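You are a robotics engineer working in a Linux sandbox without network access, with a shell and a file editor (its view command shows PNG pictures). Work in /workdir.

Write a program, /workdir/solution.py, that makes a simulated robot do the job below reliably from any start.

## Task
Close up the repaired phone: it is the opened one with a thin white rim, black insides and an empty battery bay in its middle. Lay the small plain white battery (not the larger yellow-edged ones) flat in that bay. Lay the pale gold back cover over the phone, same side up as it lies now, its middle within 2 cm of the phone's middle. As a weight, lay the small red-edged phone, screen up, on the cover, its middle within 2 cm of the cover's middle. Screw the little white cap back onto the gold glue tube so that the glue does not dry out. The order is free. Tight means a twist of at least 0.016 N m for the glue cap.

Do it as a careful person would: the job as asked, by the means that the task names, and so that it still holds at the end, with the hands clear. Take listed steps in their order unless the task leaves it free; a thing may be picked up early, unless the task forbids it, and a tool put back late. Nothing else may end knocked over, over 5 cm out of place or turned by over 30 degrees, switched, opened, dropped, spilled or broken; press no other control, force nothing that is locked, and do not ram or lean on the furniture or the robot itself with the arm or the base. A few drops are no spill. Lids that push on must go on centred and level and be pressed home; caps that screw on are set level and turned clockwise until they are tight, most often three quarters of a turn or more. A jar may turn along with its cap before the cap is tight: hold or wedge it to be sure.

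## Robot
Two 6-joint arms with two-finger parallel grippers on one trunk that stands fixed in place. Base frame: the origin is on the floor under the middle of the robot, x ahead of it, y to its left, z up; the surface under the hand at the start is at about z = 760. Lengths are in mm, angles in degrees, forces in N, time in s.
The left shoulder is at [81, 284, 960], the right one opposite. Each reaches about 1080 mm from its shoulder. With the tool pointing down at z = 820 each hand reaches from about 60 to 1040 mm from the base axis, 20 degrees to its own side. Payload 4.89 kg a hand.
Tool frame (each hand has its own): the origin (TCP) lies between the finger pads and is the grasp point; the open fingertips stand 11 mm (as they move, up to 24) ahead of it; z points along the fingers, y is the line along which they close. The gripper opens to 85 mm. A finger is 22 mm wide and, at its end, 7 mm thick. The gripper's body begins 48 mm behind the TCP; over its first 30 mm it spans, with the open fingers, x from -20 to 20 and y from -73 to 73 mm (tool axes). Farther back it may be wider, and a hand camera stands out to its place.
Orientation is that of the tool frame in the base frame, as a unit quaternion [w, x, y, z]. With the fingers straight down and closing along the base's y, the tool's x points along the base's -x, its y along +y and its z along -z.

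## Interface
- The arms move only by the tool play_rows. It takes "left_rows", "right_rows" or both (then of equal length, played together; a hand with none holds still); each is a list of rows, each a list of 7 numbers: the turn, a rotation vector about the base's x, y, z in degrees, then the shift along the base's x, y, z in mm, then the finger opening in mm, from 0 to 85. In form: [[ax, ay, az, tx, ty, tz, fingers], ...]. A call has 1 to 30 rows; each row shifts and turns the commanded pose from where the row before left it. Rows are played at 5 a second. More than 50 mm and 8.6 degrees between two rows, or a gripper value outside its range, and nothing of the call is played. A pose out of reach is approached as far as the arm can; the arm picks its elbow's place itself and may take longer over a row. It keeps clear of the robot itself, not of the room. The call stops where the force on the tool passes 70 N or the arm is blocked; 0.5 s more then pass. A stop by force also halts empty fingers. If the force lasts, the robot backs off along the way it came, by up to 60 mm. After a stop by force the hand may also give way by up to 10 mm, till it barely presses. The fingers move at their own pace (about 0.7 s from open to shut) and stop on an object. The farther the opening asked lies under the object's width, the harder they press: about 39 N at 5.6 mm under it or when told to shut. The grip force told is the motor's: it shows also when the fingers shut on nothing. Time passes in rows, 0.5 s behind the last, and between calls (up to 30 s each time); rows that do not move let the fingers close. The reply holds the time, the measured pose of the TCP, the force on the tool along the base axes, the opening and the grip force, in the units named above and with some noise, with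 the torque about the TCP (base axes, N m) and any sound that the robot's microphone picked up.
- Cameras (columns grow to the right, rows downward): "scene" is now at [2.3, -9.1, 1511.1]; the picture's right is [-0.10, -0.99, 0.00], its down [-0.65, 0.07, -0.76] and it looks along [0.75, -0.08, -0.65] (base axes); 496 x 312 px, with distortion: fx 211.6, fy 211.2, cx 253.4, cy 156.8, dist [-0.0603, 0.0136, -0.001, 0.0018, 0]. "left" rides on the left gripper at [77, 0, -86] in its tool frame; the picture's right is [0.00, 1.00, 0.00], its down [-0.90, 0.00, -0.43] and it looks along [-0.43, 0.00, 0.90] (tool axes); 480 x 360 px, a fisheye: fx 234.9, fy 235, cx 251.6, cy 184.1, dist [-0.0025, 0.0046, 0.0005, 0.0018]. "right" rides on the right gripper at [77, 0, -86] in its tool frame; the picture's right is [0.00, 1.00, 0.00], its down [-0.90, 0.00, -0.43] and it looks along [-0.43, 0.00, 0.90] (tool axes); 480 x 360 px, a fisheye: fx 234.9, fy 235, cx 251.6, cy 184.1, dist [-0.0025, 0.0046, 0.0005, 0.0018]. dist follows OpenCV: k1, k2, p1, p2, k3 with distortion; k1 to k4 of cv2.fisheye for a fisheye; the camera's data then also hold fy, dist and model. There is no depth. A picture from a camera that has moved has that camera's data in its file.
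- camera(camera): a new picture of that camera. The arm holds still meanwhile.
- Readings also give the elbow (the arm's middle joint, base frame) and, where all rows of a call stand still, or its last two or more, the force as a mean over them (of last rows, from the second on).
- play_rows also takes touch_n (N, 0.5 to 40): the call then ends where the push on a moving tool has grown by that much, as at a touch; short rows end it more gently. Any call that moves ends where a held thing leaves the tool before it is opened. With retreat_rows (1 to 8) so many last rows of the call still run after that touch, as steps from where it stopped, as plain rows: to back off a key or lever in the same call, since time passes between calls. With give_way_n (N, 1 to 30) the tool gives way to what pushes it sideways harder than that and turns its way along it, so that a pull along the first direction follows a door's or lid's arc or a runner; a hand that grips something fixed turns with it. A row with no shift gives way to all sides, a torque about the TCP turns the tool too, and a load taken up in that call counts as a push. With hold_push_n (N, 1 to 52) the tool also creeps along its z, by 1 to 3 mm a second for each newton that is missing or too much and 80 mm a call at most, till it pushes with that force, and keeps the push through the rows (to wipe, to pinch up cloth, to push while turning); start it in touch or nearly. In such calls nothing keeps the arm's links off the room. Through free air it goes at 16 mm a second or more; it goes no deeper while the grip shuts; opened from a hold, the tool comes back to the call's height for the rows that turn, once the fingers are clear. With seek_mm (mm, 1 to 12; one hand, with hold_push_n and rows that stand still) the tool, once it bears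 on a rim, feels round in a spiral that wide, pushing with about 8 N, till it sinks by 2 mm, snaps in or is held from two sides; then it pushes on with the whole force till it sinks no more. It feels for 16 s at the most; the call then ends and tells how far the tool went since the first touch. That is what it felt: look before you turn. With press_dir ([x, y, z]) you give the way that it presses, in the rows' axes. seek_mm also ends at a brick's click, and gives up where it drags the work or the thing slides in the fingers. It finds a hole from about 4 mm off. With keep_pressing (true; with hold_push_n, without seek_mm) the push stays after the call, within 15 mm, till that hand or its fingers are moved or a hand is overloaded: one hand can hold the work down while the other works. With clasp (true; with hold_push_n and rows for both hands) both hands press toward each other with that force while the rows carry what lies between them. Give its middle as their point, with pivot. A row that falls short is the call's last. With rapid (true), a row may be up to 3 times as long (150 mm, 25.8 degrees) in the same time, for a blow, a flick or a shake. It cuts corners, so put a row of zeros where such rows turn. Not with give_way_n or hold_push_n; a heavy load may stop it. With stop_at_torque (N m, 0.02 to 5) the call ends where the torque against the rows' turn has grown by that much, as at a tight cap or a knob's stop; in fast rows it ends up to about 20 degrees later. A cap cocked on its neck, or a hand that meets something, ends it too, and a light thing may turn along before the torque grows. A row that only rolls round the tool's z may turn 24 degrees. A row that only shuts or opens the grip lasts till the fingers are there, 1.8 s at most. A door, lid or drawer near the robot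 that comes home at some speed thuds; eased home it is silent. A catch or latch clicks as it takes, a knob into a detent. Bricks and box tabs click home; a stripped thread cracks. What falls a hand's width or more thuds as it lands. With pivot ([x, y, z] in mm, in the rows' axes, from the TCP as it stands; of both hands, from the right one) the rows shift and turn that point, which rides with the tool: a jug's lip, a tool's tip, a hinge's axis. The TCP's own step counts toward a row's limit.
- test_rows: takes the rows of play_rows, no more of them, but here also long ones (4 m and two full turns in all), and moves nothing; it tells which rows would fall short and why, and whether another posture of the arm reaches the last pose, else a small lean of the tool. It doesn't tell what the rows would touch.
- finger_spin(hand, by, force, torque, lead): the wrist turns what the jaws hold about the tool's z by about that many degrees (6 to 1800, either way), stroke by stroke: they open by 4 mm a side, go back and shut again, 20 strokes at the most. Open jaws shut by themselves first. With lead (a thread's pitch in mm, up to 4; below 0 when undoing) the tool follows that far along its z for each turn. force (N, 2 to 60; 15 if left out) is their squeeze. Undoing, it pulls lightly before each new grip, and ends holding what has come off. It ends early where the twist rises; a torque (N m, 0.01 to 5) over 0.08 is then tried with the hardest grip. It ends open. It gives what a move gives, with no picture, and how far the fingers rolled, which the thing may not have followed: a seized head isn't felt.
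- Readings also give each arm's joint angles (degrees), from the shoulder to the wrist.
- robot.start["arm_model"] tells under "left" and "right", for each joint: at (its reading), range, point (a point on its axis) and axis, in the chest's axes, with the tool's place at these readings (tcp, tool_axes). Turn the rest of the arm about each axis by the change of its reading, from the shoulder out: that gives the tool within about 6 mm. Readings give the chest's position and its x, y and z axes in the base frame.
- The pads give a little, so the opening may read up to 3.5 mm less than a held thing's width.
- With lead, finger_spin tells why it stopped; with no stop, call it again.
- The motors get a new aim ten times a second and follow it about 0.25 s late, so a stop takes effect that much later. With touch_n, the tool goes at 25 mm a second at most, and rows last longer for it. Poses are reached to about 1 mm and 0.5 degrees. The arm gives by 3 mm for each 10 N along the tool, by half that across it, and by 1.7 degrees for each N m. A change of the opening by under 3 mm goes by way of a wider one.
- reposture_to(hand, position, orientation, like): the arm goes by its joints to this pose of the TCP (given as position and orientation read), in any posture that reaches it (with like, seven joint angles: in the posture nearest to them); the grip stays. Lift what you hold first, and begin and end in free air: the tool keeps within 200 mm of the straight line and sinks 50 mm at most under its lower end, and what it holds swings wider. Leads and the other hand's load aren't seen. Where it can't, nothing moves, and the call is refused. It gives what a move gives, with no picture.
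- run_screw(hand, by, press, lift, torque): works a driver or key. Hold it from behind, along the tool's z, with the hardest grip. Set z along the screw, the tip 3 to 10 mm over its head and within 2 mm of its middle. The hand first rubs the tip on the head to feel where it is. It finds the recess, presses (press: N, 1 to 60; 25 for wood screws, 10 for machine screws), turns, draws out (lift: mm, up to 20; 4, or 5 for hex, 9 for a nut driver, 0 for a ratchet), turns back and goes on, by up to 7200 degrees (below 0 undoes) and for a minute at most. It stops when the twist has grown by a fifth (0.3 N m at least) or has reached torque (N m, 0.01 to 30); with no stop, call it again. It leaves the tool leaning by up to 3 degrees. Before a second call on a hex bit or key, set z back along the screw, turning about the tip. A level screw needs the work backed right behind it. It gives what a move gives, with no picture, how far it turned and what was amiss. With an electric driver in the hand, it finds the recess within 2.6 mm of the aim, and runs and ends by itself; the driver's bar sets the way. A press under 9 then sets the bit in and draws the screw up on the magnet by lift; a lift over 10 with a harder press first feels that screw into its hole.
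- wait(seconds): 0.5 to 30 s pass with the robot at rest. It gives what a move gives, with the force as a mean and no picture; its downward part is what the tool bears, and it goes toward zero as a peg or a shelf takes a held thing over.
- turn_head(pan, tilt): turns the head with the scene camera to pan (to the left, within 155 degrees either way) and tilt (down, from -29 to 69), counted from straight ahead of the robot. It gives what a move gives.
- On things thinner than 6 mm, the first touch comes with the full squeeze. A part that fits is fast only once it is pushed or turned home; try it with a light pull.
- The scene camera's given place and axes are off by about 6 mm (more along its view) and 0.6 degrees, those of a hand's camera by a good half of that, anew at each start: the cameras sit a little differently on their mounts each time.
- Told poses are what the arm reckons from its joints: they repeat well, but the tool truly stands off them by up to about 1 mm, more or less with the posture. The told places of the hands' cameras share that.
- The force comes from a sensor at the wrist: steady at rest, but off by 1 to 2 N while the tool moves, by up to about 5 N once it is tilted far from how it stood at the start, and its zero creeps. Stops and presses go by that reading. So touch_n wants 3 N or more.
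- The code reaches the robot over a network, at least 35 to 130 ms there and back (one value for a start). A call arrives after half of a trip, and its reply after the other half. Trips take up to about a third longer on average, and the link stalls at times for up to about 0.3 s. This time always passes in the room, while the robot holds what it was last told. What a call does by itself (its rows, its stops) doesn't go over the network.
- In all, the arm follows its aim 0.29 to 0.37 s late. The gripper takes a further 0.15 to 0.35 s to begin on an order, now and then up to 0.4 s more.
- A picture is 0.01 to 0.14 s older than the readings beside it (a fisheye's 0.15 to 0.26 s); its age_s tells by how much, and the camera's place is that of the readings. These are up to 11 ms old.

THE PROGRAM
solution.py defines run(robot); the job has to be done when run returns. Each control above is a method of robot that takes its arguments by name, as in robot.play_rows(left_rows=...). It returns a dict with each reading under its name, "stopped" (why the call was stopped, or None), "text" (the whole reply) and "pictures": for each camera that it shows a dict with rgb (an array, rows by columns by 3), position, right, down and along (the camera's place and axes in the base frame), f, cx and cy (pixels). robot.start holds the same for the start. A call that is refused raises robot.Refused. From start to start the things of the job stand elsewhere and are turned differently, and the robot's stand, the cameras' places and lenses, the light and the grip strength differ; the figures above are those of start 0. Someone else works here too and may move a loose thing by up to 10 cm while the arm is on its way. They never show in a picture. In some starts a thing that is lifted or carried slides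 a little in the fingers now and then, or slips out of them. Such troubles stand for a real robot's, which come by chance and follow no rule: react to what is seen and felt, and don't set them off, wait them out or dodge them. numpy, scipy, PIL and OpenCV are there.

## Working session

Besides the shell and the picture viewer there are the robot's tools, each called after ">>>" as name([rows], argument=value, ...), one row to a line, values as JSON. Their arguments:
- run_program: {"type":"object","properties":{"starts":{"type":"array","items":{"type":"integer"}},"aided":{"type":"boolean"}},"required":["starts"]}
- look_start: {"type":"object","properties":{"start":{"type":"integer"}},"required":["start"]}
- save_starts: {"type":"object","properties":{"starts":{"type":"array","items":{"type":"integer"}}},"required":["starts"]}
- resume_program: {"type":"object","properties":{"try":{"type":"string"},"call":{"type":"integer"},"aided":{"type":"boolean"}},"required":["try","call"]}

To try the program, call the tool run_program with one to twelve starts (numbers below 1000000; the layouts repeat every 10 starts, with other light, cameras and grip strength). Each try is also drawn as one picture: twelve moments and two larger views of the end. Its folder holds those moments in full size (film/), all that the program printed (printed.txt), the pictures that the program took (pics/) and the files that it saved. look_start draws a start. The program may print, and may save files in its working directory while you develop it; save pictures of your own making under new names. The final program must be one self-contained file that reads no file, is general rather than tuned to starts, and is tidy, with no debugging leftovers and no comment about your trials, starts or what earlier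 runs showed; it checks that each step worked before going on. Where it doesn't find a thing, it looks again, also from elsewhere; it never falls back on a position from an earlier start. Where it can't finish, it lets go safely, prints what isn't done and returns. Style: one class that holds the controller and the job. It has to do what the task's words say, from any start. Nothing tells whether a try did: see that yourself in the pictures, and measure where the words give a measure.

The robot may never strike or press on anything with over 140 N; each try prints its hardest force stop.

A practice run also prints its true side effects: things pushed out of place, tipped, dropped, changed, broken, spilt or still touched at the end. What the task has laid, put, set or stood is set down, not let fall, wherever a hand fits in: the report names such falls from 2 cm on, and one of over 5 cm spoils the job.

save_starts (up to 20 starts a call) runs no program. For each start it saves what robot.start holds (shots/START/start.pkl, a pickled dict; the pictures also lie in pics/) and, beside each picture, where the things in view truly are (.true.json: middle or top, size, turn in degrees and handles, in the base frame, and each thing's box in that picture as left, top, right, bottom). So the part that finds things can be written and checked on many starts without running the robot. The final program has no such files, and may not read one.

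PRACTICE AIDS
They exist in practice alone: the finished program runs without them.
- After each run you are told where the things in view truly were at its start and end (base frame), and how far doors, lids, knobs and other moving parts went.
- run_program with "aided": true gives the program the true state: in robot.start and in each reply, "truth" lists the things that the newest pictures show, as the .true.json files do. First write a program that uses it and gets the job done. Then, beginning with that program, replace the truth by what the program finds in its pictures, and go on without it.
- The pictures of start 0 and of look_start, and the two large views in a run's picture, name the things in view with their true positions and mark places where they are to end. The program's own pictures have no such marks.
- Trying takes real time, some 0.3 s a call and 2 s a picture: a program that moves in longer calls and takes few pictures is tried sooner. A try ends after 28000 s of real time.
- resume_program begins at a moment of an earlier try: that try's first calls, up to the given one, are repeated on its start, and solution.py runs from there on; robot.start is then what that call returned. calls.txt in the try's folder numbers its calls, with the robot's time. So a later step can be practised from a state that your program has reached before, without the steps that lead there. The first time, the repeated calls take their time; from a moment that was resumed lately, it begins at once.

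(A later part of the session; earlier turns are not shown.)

```bash
cd /workdir; cat > dev/mont.py <<'E'
import pickle,cv2,numpy as np
for name,ss in (('a',range(0,4)),('b',range(4,8)),('c',range(8,12))):
    rows=[]
    for s in ss:
        d=pickle.load(open(f'shots/{s}/start.pkl','rb'))
        ims=[]
        for c in ['scene','left','right']:
            im=d['pictures'][c]['rgb']; im=cv2.copyMakeBorder(im,0,360-im.shape[0],0,0,0); ims.append(im)
        rows.append(np.hstack(ims))
    cv2.imwrite(f'dev/m_{name}.png',np.vstack(rows)[...,::-1])
E
python3 dev/mont.py
```

```text
(no output)
```

View /workdir/dev/m_a.png

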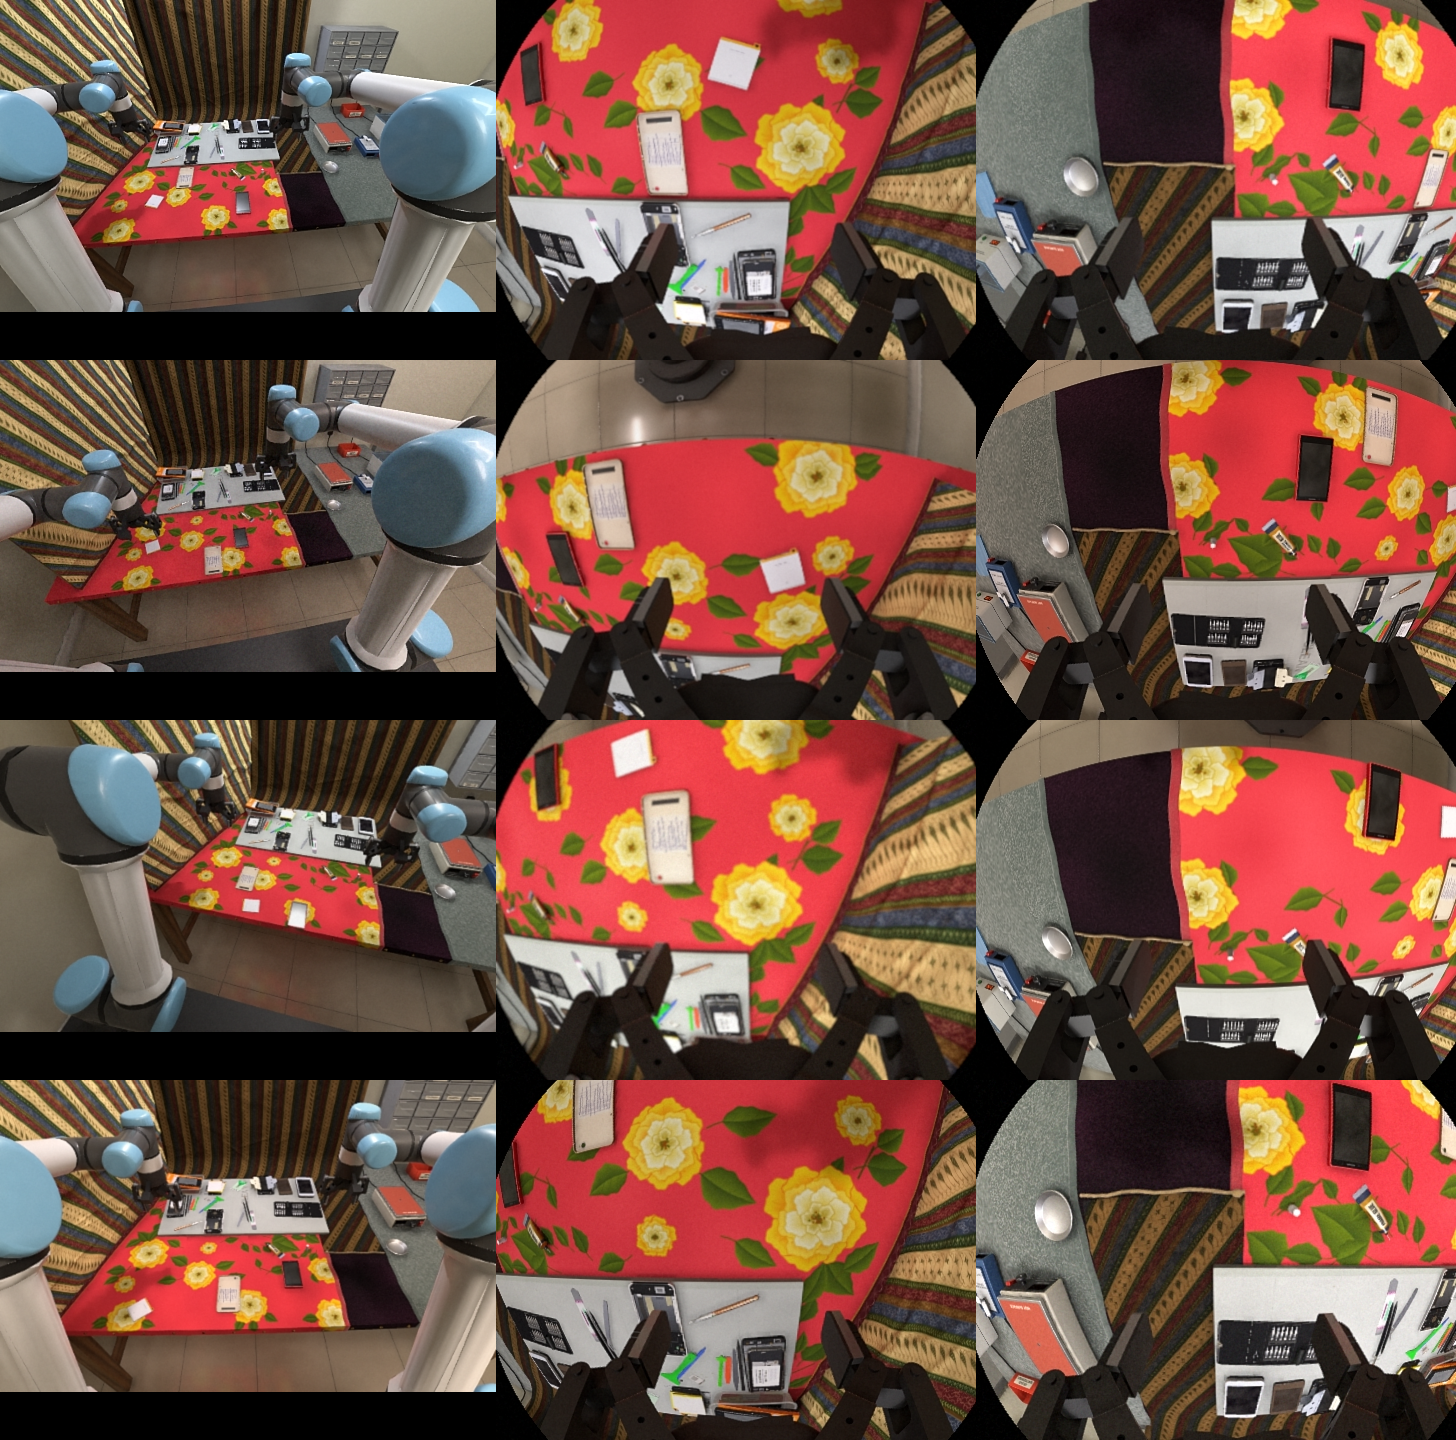

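```bash
cd /workdir; cat > dev/base.py <<'E'
import numpy as np, cv2, pickle, json
from scipy.spatial.transform import Rotation as Rot

def down(yaw):
    """tool pointing down; yaw 0: camera on the robot's side"""
    return Rot.from_euler('z', yaw, degrees=True).as_matrix() @ np.diag([-1., 1., -1.])

class Base:
    def __init__(s, robot):
        s.r = robot; s.last = robot.start; s.grip = {'left': 85., 'right': 85.}; s.log=[]; s.truth={}
        s.note(robot.start)
    def note(s, rep):
        if 'left_position' in rep: s.last = rep
        for t in (rep.get('truth') or []):
            if isinstance(t,dict): s.truth[t['name']] = t
        return rep
    def pose(s, h):
        q = s.last[h + '_orientation']
        return np.array(s.last[h + '_position'], float), Rot.from_quat([q[1], q[2], q[3], q[0]]).as_matrix()
    def rows(s, h, p, R, g, step, turn, n=None):
        p0, R0 = s.pose(h)
        p = p0 if p is None else np.array(p, float); R = R0 if R is None else R
        rv = Rot.from_matrix(R @ R0.T).as_rotvec(degrees=True); d = p - p0
        n = n or max(1, int(np.ceil(max(np.linalg.norm(d) / step, np.linalg.norm(rv) / turn))))
        if g is not None: s.grip[h] = g
        return [[*map(float, rv / n), *map(float, d / n), float(s.grip[h])]] * n
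    def move(s, h, p=None, R=None, g=None, step=40, turn=8, **kw):
        rows = s.rows(h, p, R, g, step, turn)
        while rows:
            rep = s.note(s.r.play_rows(**{h + '_rows': rows[:30]}, **kw)); rows = rows[30:]
            if rep['stopped']: print('stopped', rep['stopped']); break
        return rep
    def hand(s, h, g, n=1):
        s.grip[h] = g
        return s.note(s.r.play_rows(**{h + '_rows': [[0, 0, 0, 0, 0, 0, g]] * n}))
    def shot(s, cam, tag=''):
        rep = s.note(s.r.camera(camera=cam))
        pic = rep['pictures'][cam]
        s.log.append(dict(tag=tag, cam=cam, pic=pic, rep={k: v for k, v in rep.items() if k != 'pictures'}))
        return pic
    def save(s):
        pickle.dump(s.log, open('log.pkl', 'wb'))
E
cat dev/base.py > solution.py; cat >> solution.py <<'E'

def run(robot):
    b = Base(robot)
    print(type(robot.start.get('truth')), str(robot.start.get('truth'))[:300])
    T = b.truth
    def c(n): return np.array(T[n].get('centre', T[n].get('top')), float)
    rep=b.move('right', c('glue cap') + [10, 0, 70], down(0)); print(rep['text']); print(rep.keys())
    b.shot('right', 'cap'); print(b.last['text']); print(b.last.keys())
    b.move('right', c('glue cap') + [0, 0, 25], down(0)); b.shot('right', 'cap')
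    b.move('right', c('glue tube') + [10, 0, 70], down(0)); b.shot('right', 'tube')
    b.move('right', c('glue tube') + [20, 0, 30], down(45)); b.shot('right', 'tube')
    b.move('right', c('glue tube') + [0, 0, 30], down(-45)); b.shot('right', 'tube')
    b.move('right', c('phone') + [20, 0, 70], down(0)); b.shot('right', 'phone')
    b.move('right', [600, -300, 1000], down(0))
    b.move('left', c('spare battery') + [20, 0, 60], down(0)); b.shot('left', 'battery')
    b.move('left', c('back cover') + [20, 0, 80], down(0)); b.shot('left', 'cover')
    b.move('left', c('opened phone') + [20, 0, 80], down(0)); b.shot('left', 'opened')
    b.move('left', c('opened phone') + [0, 0, 40], down(0)); b.shot('left', 'opened')
    b.move('left', c('opened phone') + [50, 0, 200], down(0)); b.shot('left', 'opened')
    # finger tips against the table
    b.move('left', [480, 200, 830], down(0))
    for g in (85, 75, 62, 40, 20, 10, 0):
        b.hand('left', g); b.hand('left', g, 3)
        b.move('left', [480, 200, 795], down(0))
        rep = b.move('left', [480, 200, 760], down(0), step=2, touch_n=4)
        print(g, rep['left_opening'], rep['left_position'], rep['left_force'], rep['stopped'])
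        rep = b.note(robot.wait(seconds=0.5)); print('   ', rep['left_position'], rep['left_force'])
        b.move('left', [480, 200, 800], down(0))
    b.save()
E
```

```text
(no output)
```

>>> run_program(starts=[0], aided=true)

```text
start 0: the program ran to its end; ended at 84 s after 66 calls; force stops 0; side effects: none; picture: runs/003_start0/film.png
truly, at the start (base frame, mm): spare battery middle [585.0, 361.0, 762.0], turned 72.0 degrees; battery bay top [855.0, 226.0, 776.0], turned -90.0 degrees; back cover middle [721.0, 244.0, 763.0], turned -90.0 degrees; opened phone middle [874.0, 227.0, 776.0], turned -90.0 degrees; phone middle [545.0, -22.0, 765.0], turned -90.0 degrees; glue tube middle [719.0, -3.0, 769.0], turned -45.0 degrees; glue cap middle [720.0, -130.0, 771.0], turned -90.0 degrees; screwdriver middle [849.0, 325.0, 775.0], turned -155.0 degrees; speaker module middle [811.0, 227.0, 778.0], turned -90.0 degrees; board cover middle [918.0, 227.0, 778.0], turned -90.0 degrees; backless phone middle [978.0, 401.0, 783.0], turned -87.0 degrees; long phone frame middle [977.0, 399.0, 775.0], turned -85.0 degrees; nylon spudger middle [979.0, 356.0, 774.0], turned -87.0 degrees; screw dish middle [715.0, -475.0, 767.0], turned -90.0 degrees; pry stick middle [989.0, 332.0, 773.0], turned -94.0 degrees; pry lever middle [993.0, 318.0, 774.0], turned -97.0 degrees
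truly, at the end (base frame, mm): spare battery middle [585.0, 361.0, 762.0], turned 72.0 degrees; battery bay top [855.0, 226.0, 776.0], turned -90.0 degrees; back cover middle [721.0, 244.0, 763.0], turned -90.0 degrees; opened phone middle [874.0, 227.0, 776.0], turned -90.0 degrees; phone middle [545.0, -22.0, 765.0], turned -90.0 degrees; glue tube middle [719.0, -3.0, 769.0], turned -45.0 degrees; glue cap middle [720.0, -130.0, 771.0], turned -90.0 degrees; screw dish middle [715.0, -475.0, 767.0], turned -90.0 degrees; speaker module middle [811.0, 227.0, 778.0], turned -90.0 degrees; swivel cap middle [824.0, 379.0, 775.0], turned to 0.0 degrees (shut 0.0, open 360.0); screwdriver middle [849.0, 325.0, 775.0], turned -155.0 degrees; temperature dial middle [813.0, -578.0, 790.0], turned to 0.0 degrees (shut 0.0, open 120.0); tweezer leg middle [889.0, 117.0, 776.0], turned to -0.0 degrees (shut 0.0, open 3.0); tweezers middle [898.0, 118.0, 772.0], turned -106.0 degrees; star bit middle [912.0, -142.0, 776.0], turned -93.0 degrees; wallet flap middle [939.0, -205.0, 773.0], turned to 0.0 degrees (shut 178.0, open 0.0)
truly, parts that move: wallet flap turns from 178 (shut) to 0 (open) degrees: 0 at the start, 0 to 0 on the way, 0 at the end; tweezer leg turns from 0 (shut) to 3 (open) degrees: -0 at the start, -0 to -0 on the way, -0 at the end; power key slides from 0 (shut) to 1 (open) mm: -0 at the start, -0 to -0 on the way, -0 at the end; swivel cap turns from 0 (shut) to 360 (open) degrees: 0 at the start, 0 to 0 on the way, 0 at the end; temperature dial turns from 0 (shut) to 120 (open) degrees: 0 at the start, 0 to 0 on the way, 0 at the end
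13 (left hand): the force on the tool changed by as much as was asked; the commanded pose now lies on the row's line, as far along as the tool got
75 75.1 [480.2, 199.2, 774.3] [0.0, -0.4, 1.1] stopped in row 13 (left hand): the force on the tool changed by as much as was asked; the commanded pose now lies on the row's line, as far along as the tool got
    [480.2, 199.2, 774.3] [-0.3, -0.1, 0.8]
stopped stopped in row 11 (left hand): the force on the tool changed by as much as was asked; the commanded pose now lies on the row's line, as far along as the tool got
62 62.4 [480.9, 199.8, 777.9] [-0.1, -0.4, 0.8] stopped in row 11 (left hand): the force on the tool changed by as much as was asked; the commanded pose now lies on the row's line, as far along as the tool got
    [480.9, 199.8, 777.9] [-0.1, -0.4, 0.9]
stopped stopped in row 9 (left hand): the force on the tool changed by as much as was asked; the commanded pose now lies on the row's line, as far along as the tool got
40 40.4 [480.5, 200.0, 782.0] [0.1, -0.1, 0.6] stopped in row 9 (left hand): the force on the tool changed by as much as was asked; the commanded pose now lies on the row's line, as far along as the tool got
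    [480.4, 200.0, 782.0] [-0.1, 0.0, 0.8]
stopped stopped in row 8 (left hand): the force on the tool changed by as much as was asked; the commanded pose now lies on the row's line, as far along as the tool got
20 20.4 [480.1, 199.8, 783.6] [0.0, 0.1, 0.6] stopped in row 8 (left hand): the force on the tool changed by as much as was asked; the commanded pose now lies on the row's line, as far along as the tool got
    [480.1, 199.8, 783.6] [-0.3, 0.0, 0.7]
stopped stopped in row 8 (left hand): the force on the tool changed by as much as was asked; the commanded pose now lies on the row's line, as far along as the tool got
10 10.3 [480.2, 200.8, 783.9] [-0.2, 0.2, 0.6] stopped in row 8 (left hand): the force on the tool changed by as much as was asked; the commanded pose now lies on the row's line, as far along as the tool got
    [480.2, 200.8, 783.9] [-0.2, 0.5, 0.5]
stopped stopped in row 8 (left hand): the force on the tool changed by as much as was asked; the commanded pose now lies on the row's line, as far along as the tool got
0 0.0 [480.0, 199.7, 783.4] [0.1, 0.0, 0.7] stopped in row 8 (left hand): the force on the tool changed by as much as was asked; the commanded pose now lies on the row's line, as far along as the tool got
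    [480.0, 199.7, 783.4] [-0.1, 0.2, 0.8]
```

```bash
cd /workdir; ls runs/003_start0 runs/003_start0/pics; head -c 3500 runs/003_start0/printed.txt; head -30 runs/003_start0/calls.txt; cat > dev/show.py <<'E'
import sys,pickle,cv2,numpy as np
def grid(ims,cols):
    h=max(i.shape[0] for i in ims); w=max(i.shape[1] for i in ims)
    ims=[cv2.copyMakeBorder(i,0,h-i.shape[0],0,w-i.shape[1],0) for i in ims]
    while len(ims)%cols: ims.append(np.zeros_like(ims[0]))
    return np.vstack([np.hstack(ims[i:i+cols]) for i in range(0,len(ims),cols)])
if __name__=='__main__':
    log=pickle.load(open(sys.argv[1]+'/log.pkl','rb'))
    idx=eval(sys.argv[2]); sc=float(sys.argv[3]); cols=int(sys.argv[4])
    crop=eval(sys.argv[5]) if len(sys.argv)>5 else None
    ims=[]
    for i in idx:
        im=log[i]['pic']['rgb']
        if crop: im=im[crop[1]:crop[3],crop[0]:crop[2]]
        im=cv2.resize(im,None,fx=sc,fy=sc,interpolation=cv2.INTER_CUBIC)[...,::-1].copy()
        cv2.putText(im,f"{i} {log[i]['tag']}",(4,14),0,0.5,(255,255,0),1)
        ims.append(im)
    cv2.imwrite('dev/v.png',grid(ims,cols))
E
python3 dev/show.py runs/003_start0 "range(0,6)" 1.5 2
```

```text
runs/003_start0:
calls.txt
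film
film.png
log.pkl
pics
printed.txt
solution.py

runs/003_start0/pics:
000_left.json
000_left.png
000_right.json
000_right.png
000_scene.json
000_scene.png
002_right.json
002_right.png
004_right.json
004_right.png
006_right.json
006_right.png
009_right.json
009_right.png
011_right.json
011_right.png
014_right.json
014_right.png
017_left.json
017_left.png
020_left.json
020_left.png
022_left.json
022_left.png
024_left.json
024_left.png
027_left.json
027_left.png
<class 'list'> [{'name': 'spare battery', 'centre': [585.0, 361.0, 762.0], 'size': [58.0, 69.0, 4.0], 'yaw': 72.0, 'tilt': 0, 'foot_top_z': [760.0, 764.0]}, {'name': 'battery bay', 'top': [855.0, 226.0, 776.0], 'size': [64.0, 68.0], 'yaw': -90.0}, {'name': 'back cover', 'centre': [721.0, 244.0, 763.0], 'size': [73
t: 1.9
left_position: [688.9, 382.4, 1014.1]
left_orientation: [0.0, -0.001, 1.0, 0.0]
left_force: [0.6, 0.3, 0.0]
left_torque: [-0.02, 0.09, 0.0]
left_opening: 85.2
left_gripper_force: 0.1
left_joint angles: [-8.9, 19.0, 0.0, 86.7, 105.6, 90.0, -8.8]
left_elbow: [198.1, 434.0, 1361.9]
right_position: [730.0, -129.4, 840.3]
right_orientation: [-0.002, -0.001, 1.0, -0.001]
right_force: [0.4, 0.6, -0.1]
right_torque: [-0.11, 0.07, 0.0]
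right_opening: 85.2
right_gripper_force: 0.0
right_joint angles: [12.9, 41.2, 0.0, 78.9, 119.9, 90.0, 12.8]
right_elbow: [331.0, -351.0, 1280.0]
right joints allow a turn about the tool's z of: [160.0, -180.0]
chest position: [-0.2, 0.2, 960.1]
chest axes: [[1.0, 0.0001, 0.0], [-0.0001, 1.0, -0.0001], [0.0, 0.0001, 1.0]]
head pan, tilt: [-5.9, 40.9]
dict_keys(['stopped', 'text', 't', 'left_position', 'left_orientation', 'left_force', 'left_torque', 'left_opening', 'left_gripper_force', 'left_joint angles', 'left_elbow', 'right_position', 'right_orientation', 'right_force', 'right_torque', 'right_opening', 'right_gripper_force', 'right_joint angles', 'right_elbow', "right joints allow a turn about the tool's z of", 'chest position', 'chest axes', 'head pan, tilt', 'truth', 'pictures'])
t: 1.9
left_position: [688.9, 382.4, 1014.1]
left_orientation: [0.0, -0.001, 1.0, 0.0]
left_force: [0.6, 0.3, 0.0]
left_torque: [-0.02, 0.09, 0.0]
left_opening: 85.2
left_gripper_force: 0.1
left_joint angles: [-8.9, 19.0, 0.0, 86.7, 105.6, 90.0, -8.8]
left_elbow: [198.1, 434.0, 1361.9]
right_position: [730.0, -129.4, 840.3]
right_orientation: [-0.002, -0.001, 1.0, -0.001]
right_force: [0.4, 0.6, -0.1]
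right_torque: [-0.11, 0.07, 0.0]
right_opening: 85.2
right_gripper_force: 0.0
right_joint angles: [12.9, 41.2, 0.0, 78.9, 119.9, 90.0, 12.8]
right_elbow: [331.0, -351.0, 1280.0]
right joints allow a turn about the tool's z of: [160.0, -180.0]
chest position: [-0.2, 0.2, 960.1]
chest axes: [[1.0, 0.0001, 0.0], [-0.0001, 1.0, -0.0001], [0.0, 0.0001, 1.0]]
head pan, tilt: [-5.9, 40.9]
dict_keys(['stopped', 'text', 't', 'left_position', 'left_orientation', 'left_force', 'left_torque', 'left_opening', 'left_gripper_force', 'left_joint angles', 'left_elbow', 'right_position', 'right_orientation', 'right_force', 'right_torque', 'right_opening', 'right_gripper_force', 'right_joint angles', 'right_elbow', "right joints allow a turn about the tool's z of", 'chest position', 'chest axes', 'head pan, tilt', 'truth', 'pictures'])
stopped stopped in row 15 (left hand): the force on the tool changed by as much as was asked; the commanded pose now lies on the row's line, as far along as the tool got
85 85.2 [480.4, 199.6, 770.4] [0.2, -0.2, 0.7] stopped in row 15 (left hand): the force on the tool changed by as much as was asked; the commanded pose now lies on the row's line, as far along as the tool got
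    [480.3, 199.6, 770.4] [0.0, 0.0, 0.4]
stopped stopped in row 13 (left hand): the force on the tool changed by as much as was asked; the commanded pose now lies on the row's line, as far along as the tool got
75 75.1 [480.2, 199.2, 774.3] [0.0, -0.4, 1.1] stopped in row 13 (left hand): the force on the tool changed by as much as was1 1.9 s play_rows
2 2.0 s camera
3 3.1 s play_rows
4 3.2 s camera
5 4.7 s play_rows
6 4.8 s camera
7 6.7 s play_rows
8 6.8 s camera
9 9.9 s play_rows
10 10.0 s camera
11 11.9 s play_rows
12 12.0 s camera
13 14.5 s play_rows
14 16.4 s play_rows
15 16.5 s camera
16 18.4 s play_rows
17 18.5 s camera
18 20.0 s play_rows
19 20.1 s camera
20 21.2 s play_rows
21 21.3 s camera
22 23.4 s play_rows
23 23.5 s camera
24 26.8 s play_rows
25 27.7 s play_rows
26 29.0 s play_rows
27 29.9 s play_rows
28 33.5 s play_rows
29 34.6 s wait
30 35.5 s play_rows
```

View /workdir/dev/v.png

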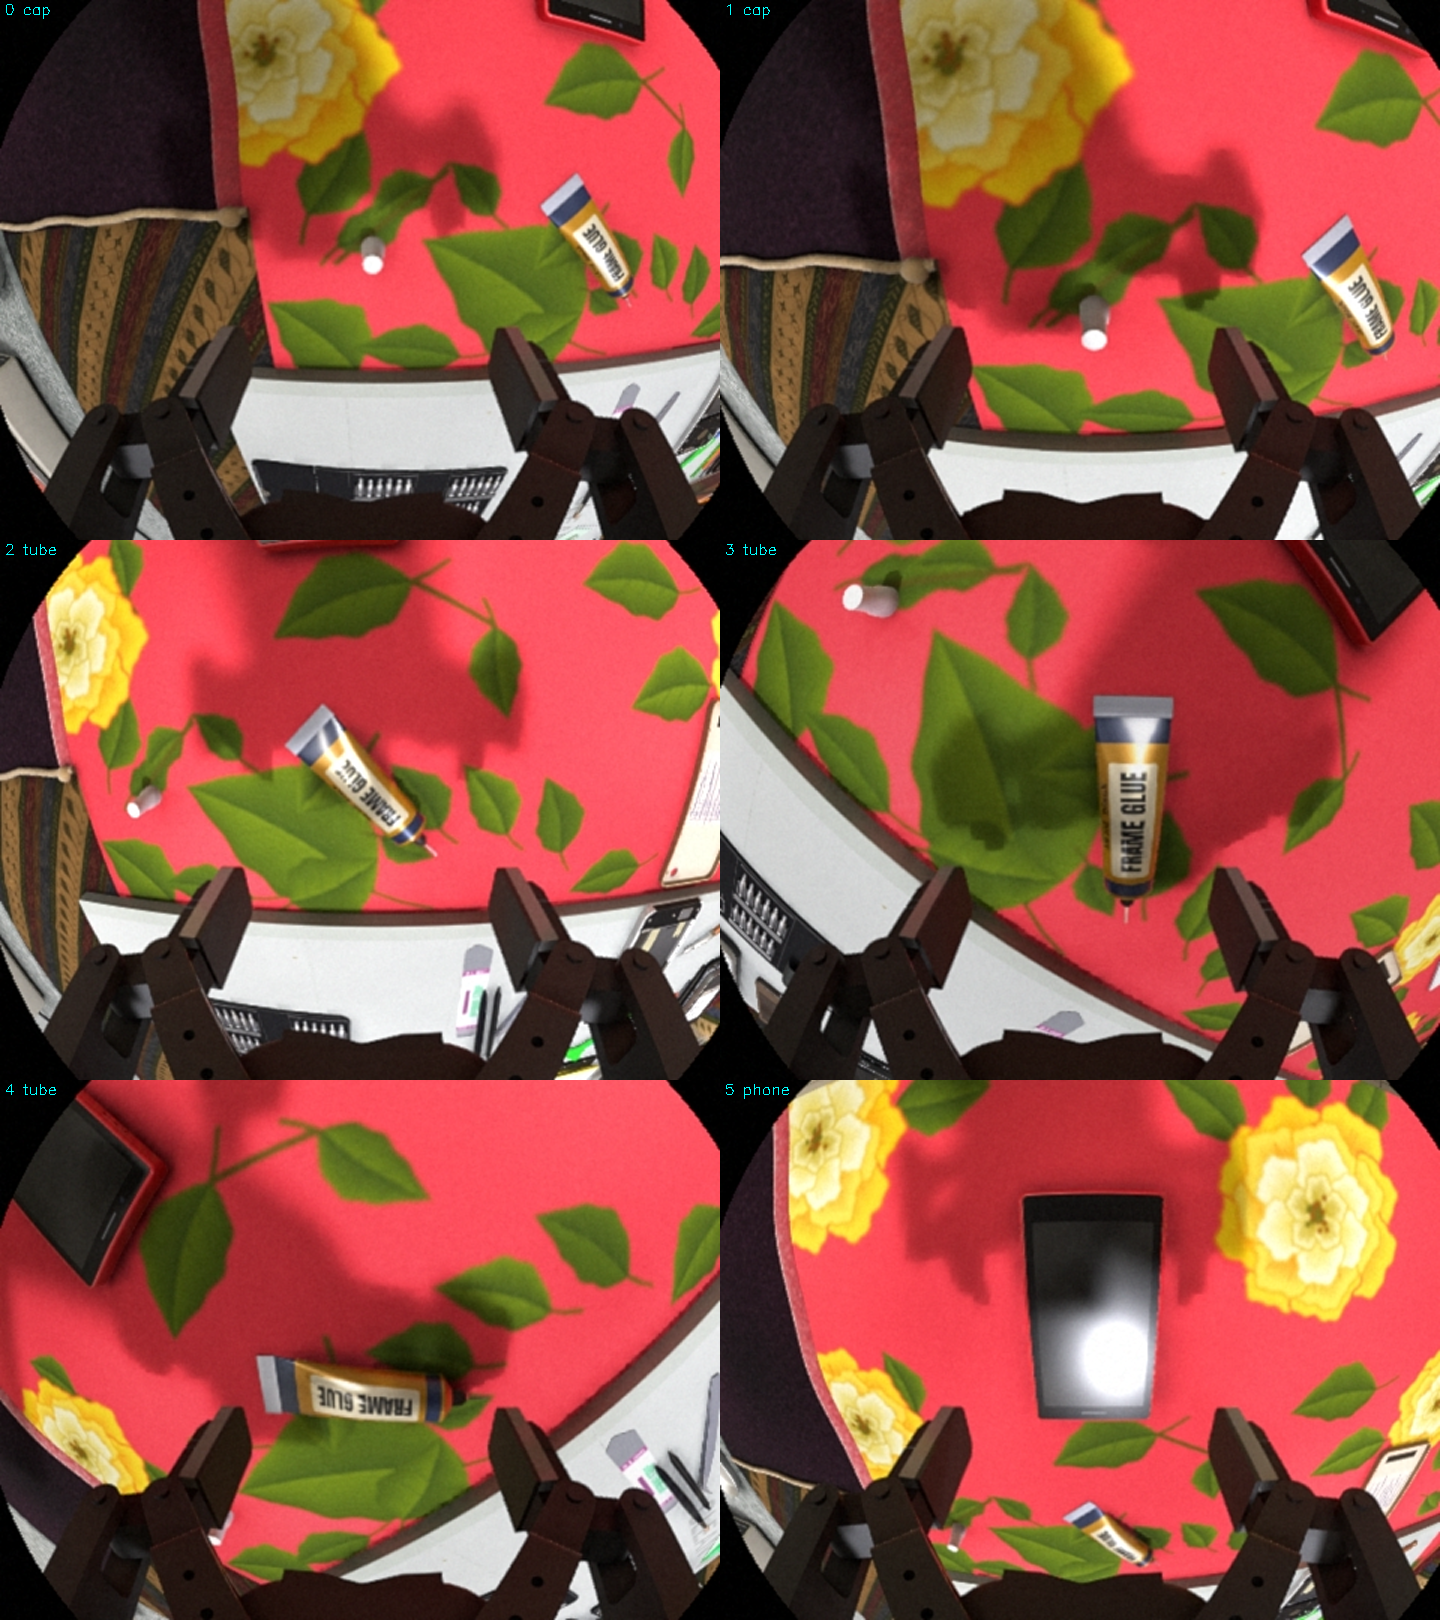

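```bash
cd /workdir; python3 dev/show.py runs/003_start0 "range(6,10)" 2.2 2 "(90,20,410,300)"
```

```text
(no output)
```

View /workdir/dev/v.png

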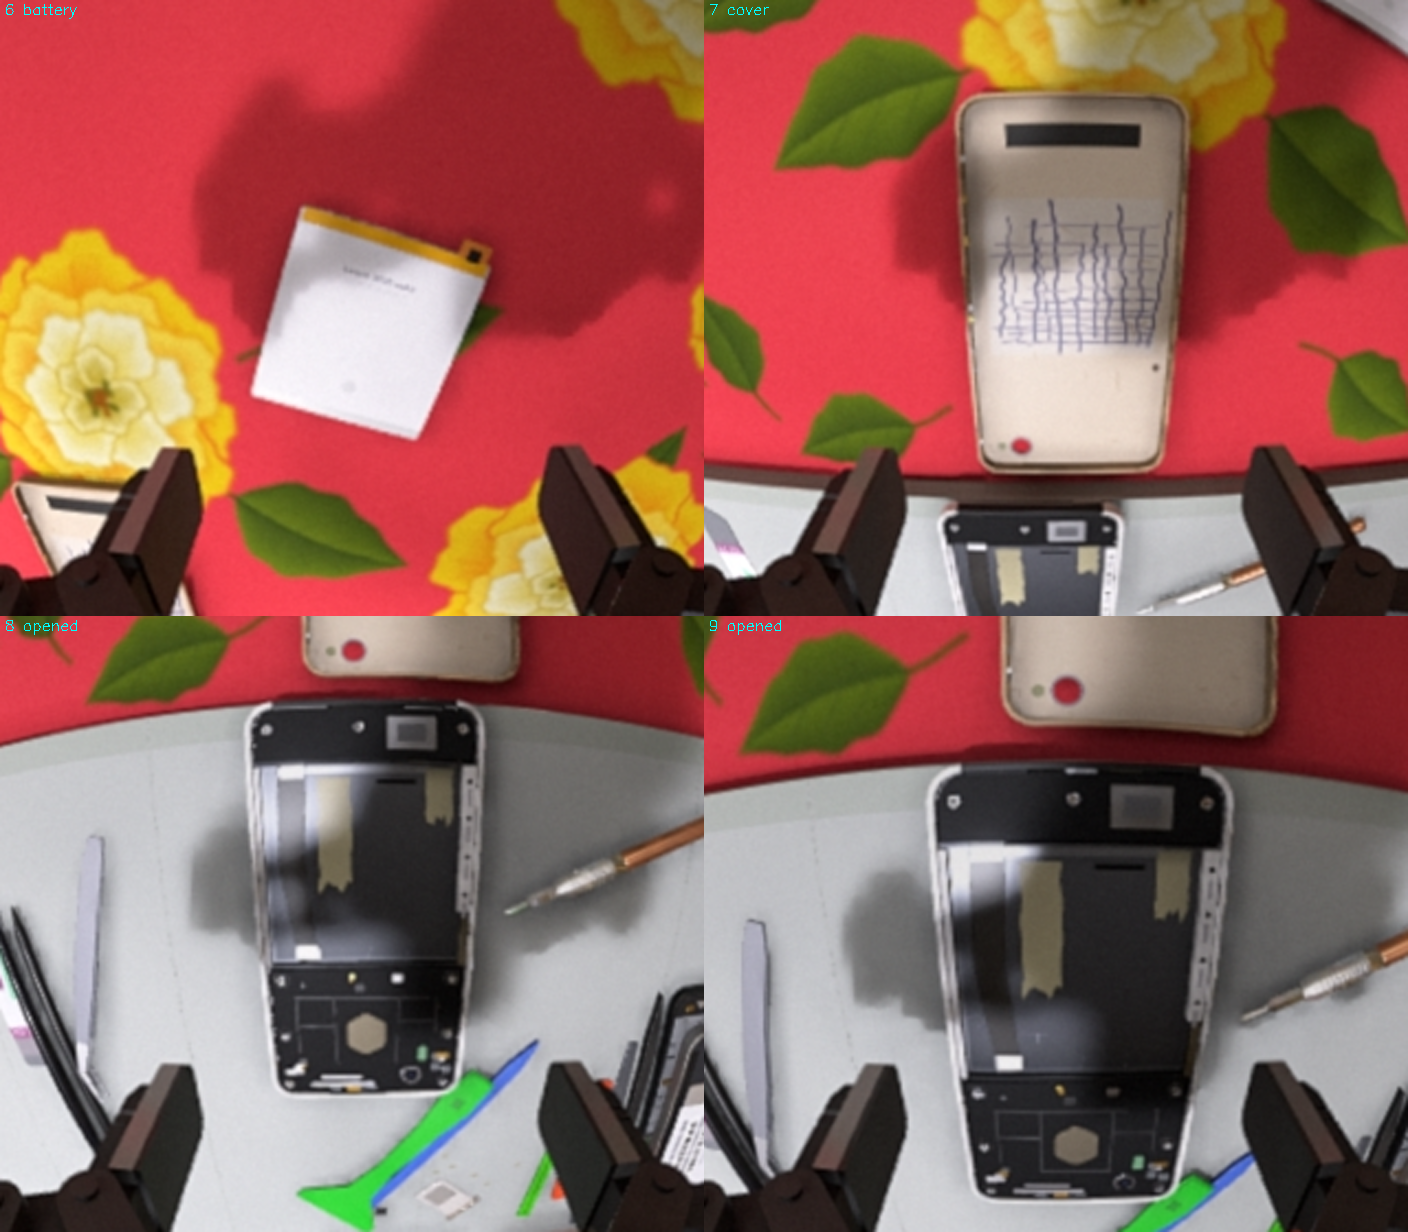

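```bash
cd /workdir
cat dev/base.py > solution.py; cat >> solution.py <<'E'

def aim(c, dist, yaw, tilt):
    R = down(yaw) @ Rot.from_euler('y', tilt, degrees=True).as_matrix()
    cam = np.array(c, float) - dist * (R @ np.array([-0.43, 0, 0.903]))
    return cam - R @ np.array([77, 0, -86.]), R

def run(robot):
    b = Base(robot)
    T = b.truth
    def c(n): return np.array(T[n].get('centre', T[n].get('top')), float)
    def view(h, p, R, tag):
        b.move(h, p, R); b.hand(h, 85, 1); b.shot(h, tag)
    b.move('left', [600, 330, 1020], down(0))
    for h, y, park in (('right', -80, [560, -400, 1020]), ('left', 220, [560, 400, 1020])):
        view(h, [520, y, 1000], down(0), 'survey')
        view(h, [820, y, 1000], down(0), 'survey')
        for d, yaw, tilt in ((260, 0, 0), (260, 80, 0), (260, 0, 25), (260, -80, 0), (200, -40, -10)):
            view(h, *aim([620, y, 760], d, yaw, tilt), 'cal')
        if h == 'right':
            view(h, c('glue tube') + [20, 20, 45], down(45), 'tube')
            view(h, c('glue tube') + [0, 20, 45], down(-45), 'tube')
            view(h, c('glue tube') + [-20, -20, 45], down(-135), 'tube')
        else:
            view(h, c('spare battery') + [20, 0, 60], down(0), 'battery')
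            view(h, c('back cover') + [20, 0, 70], down(0), 'cover')
            view(h, c('opened phone') + [20, 0, 70], down(0), 'opened')
            view(h, c('phone') + [20, 0, 70], down(0), 'phone')
            view(h, c('glue cap') + [10, 0, 50], down(0), 'cap')
        b.move(h, park, down(0))
    b.save()
E
```

```text
(no output)
```

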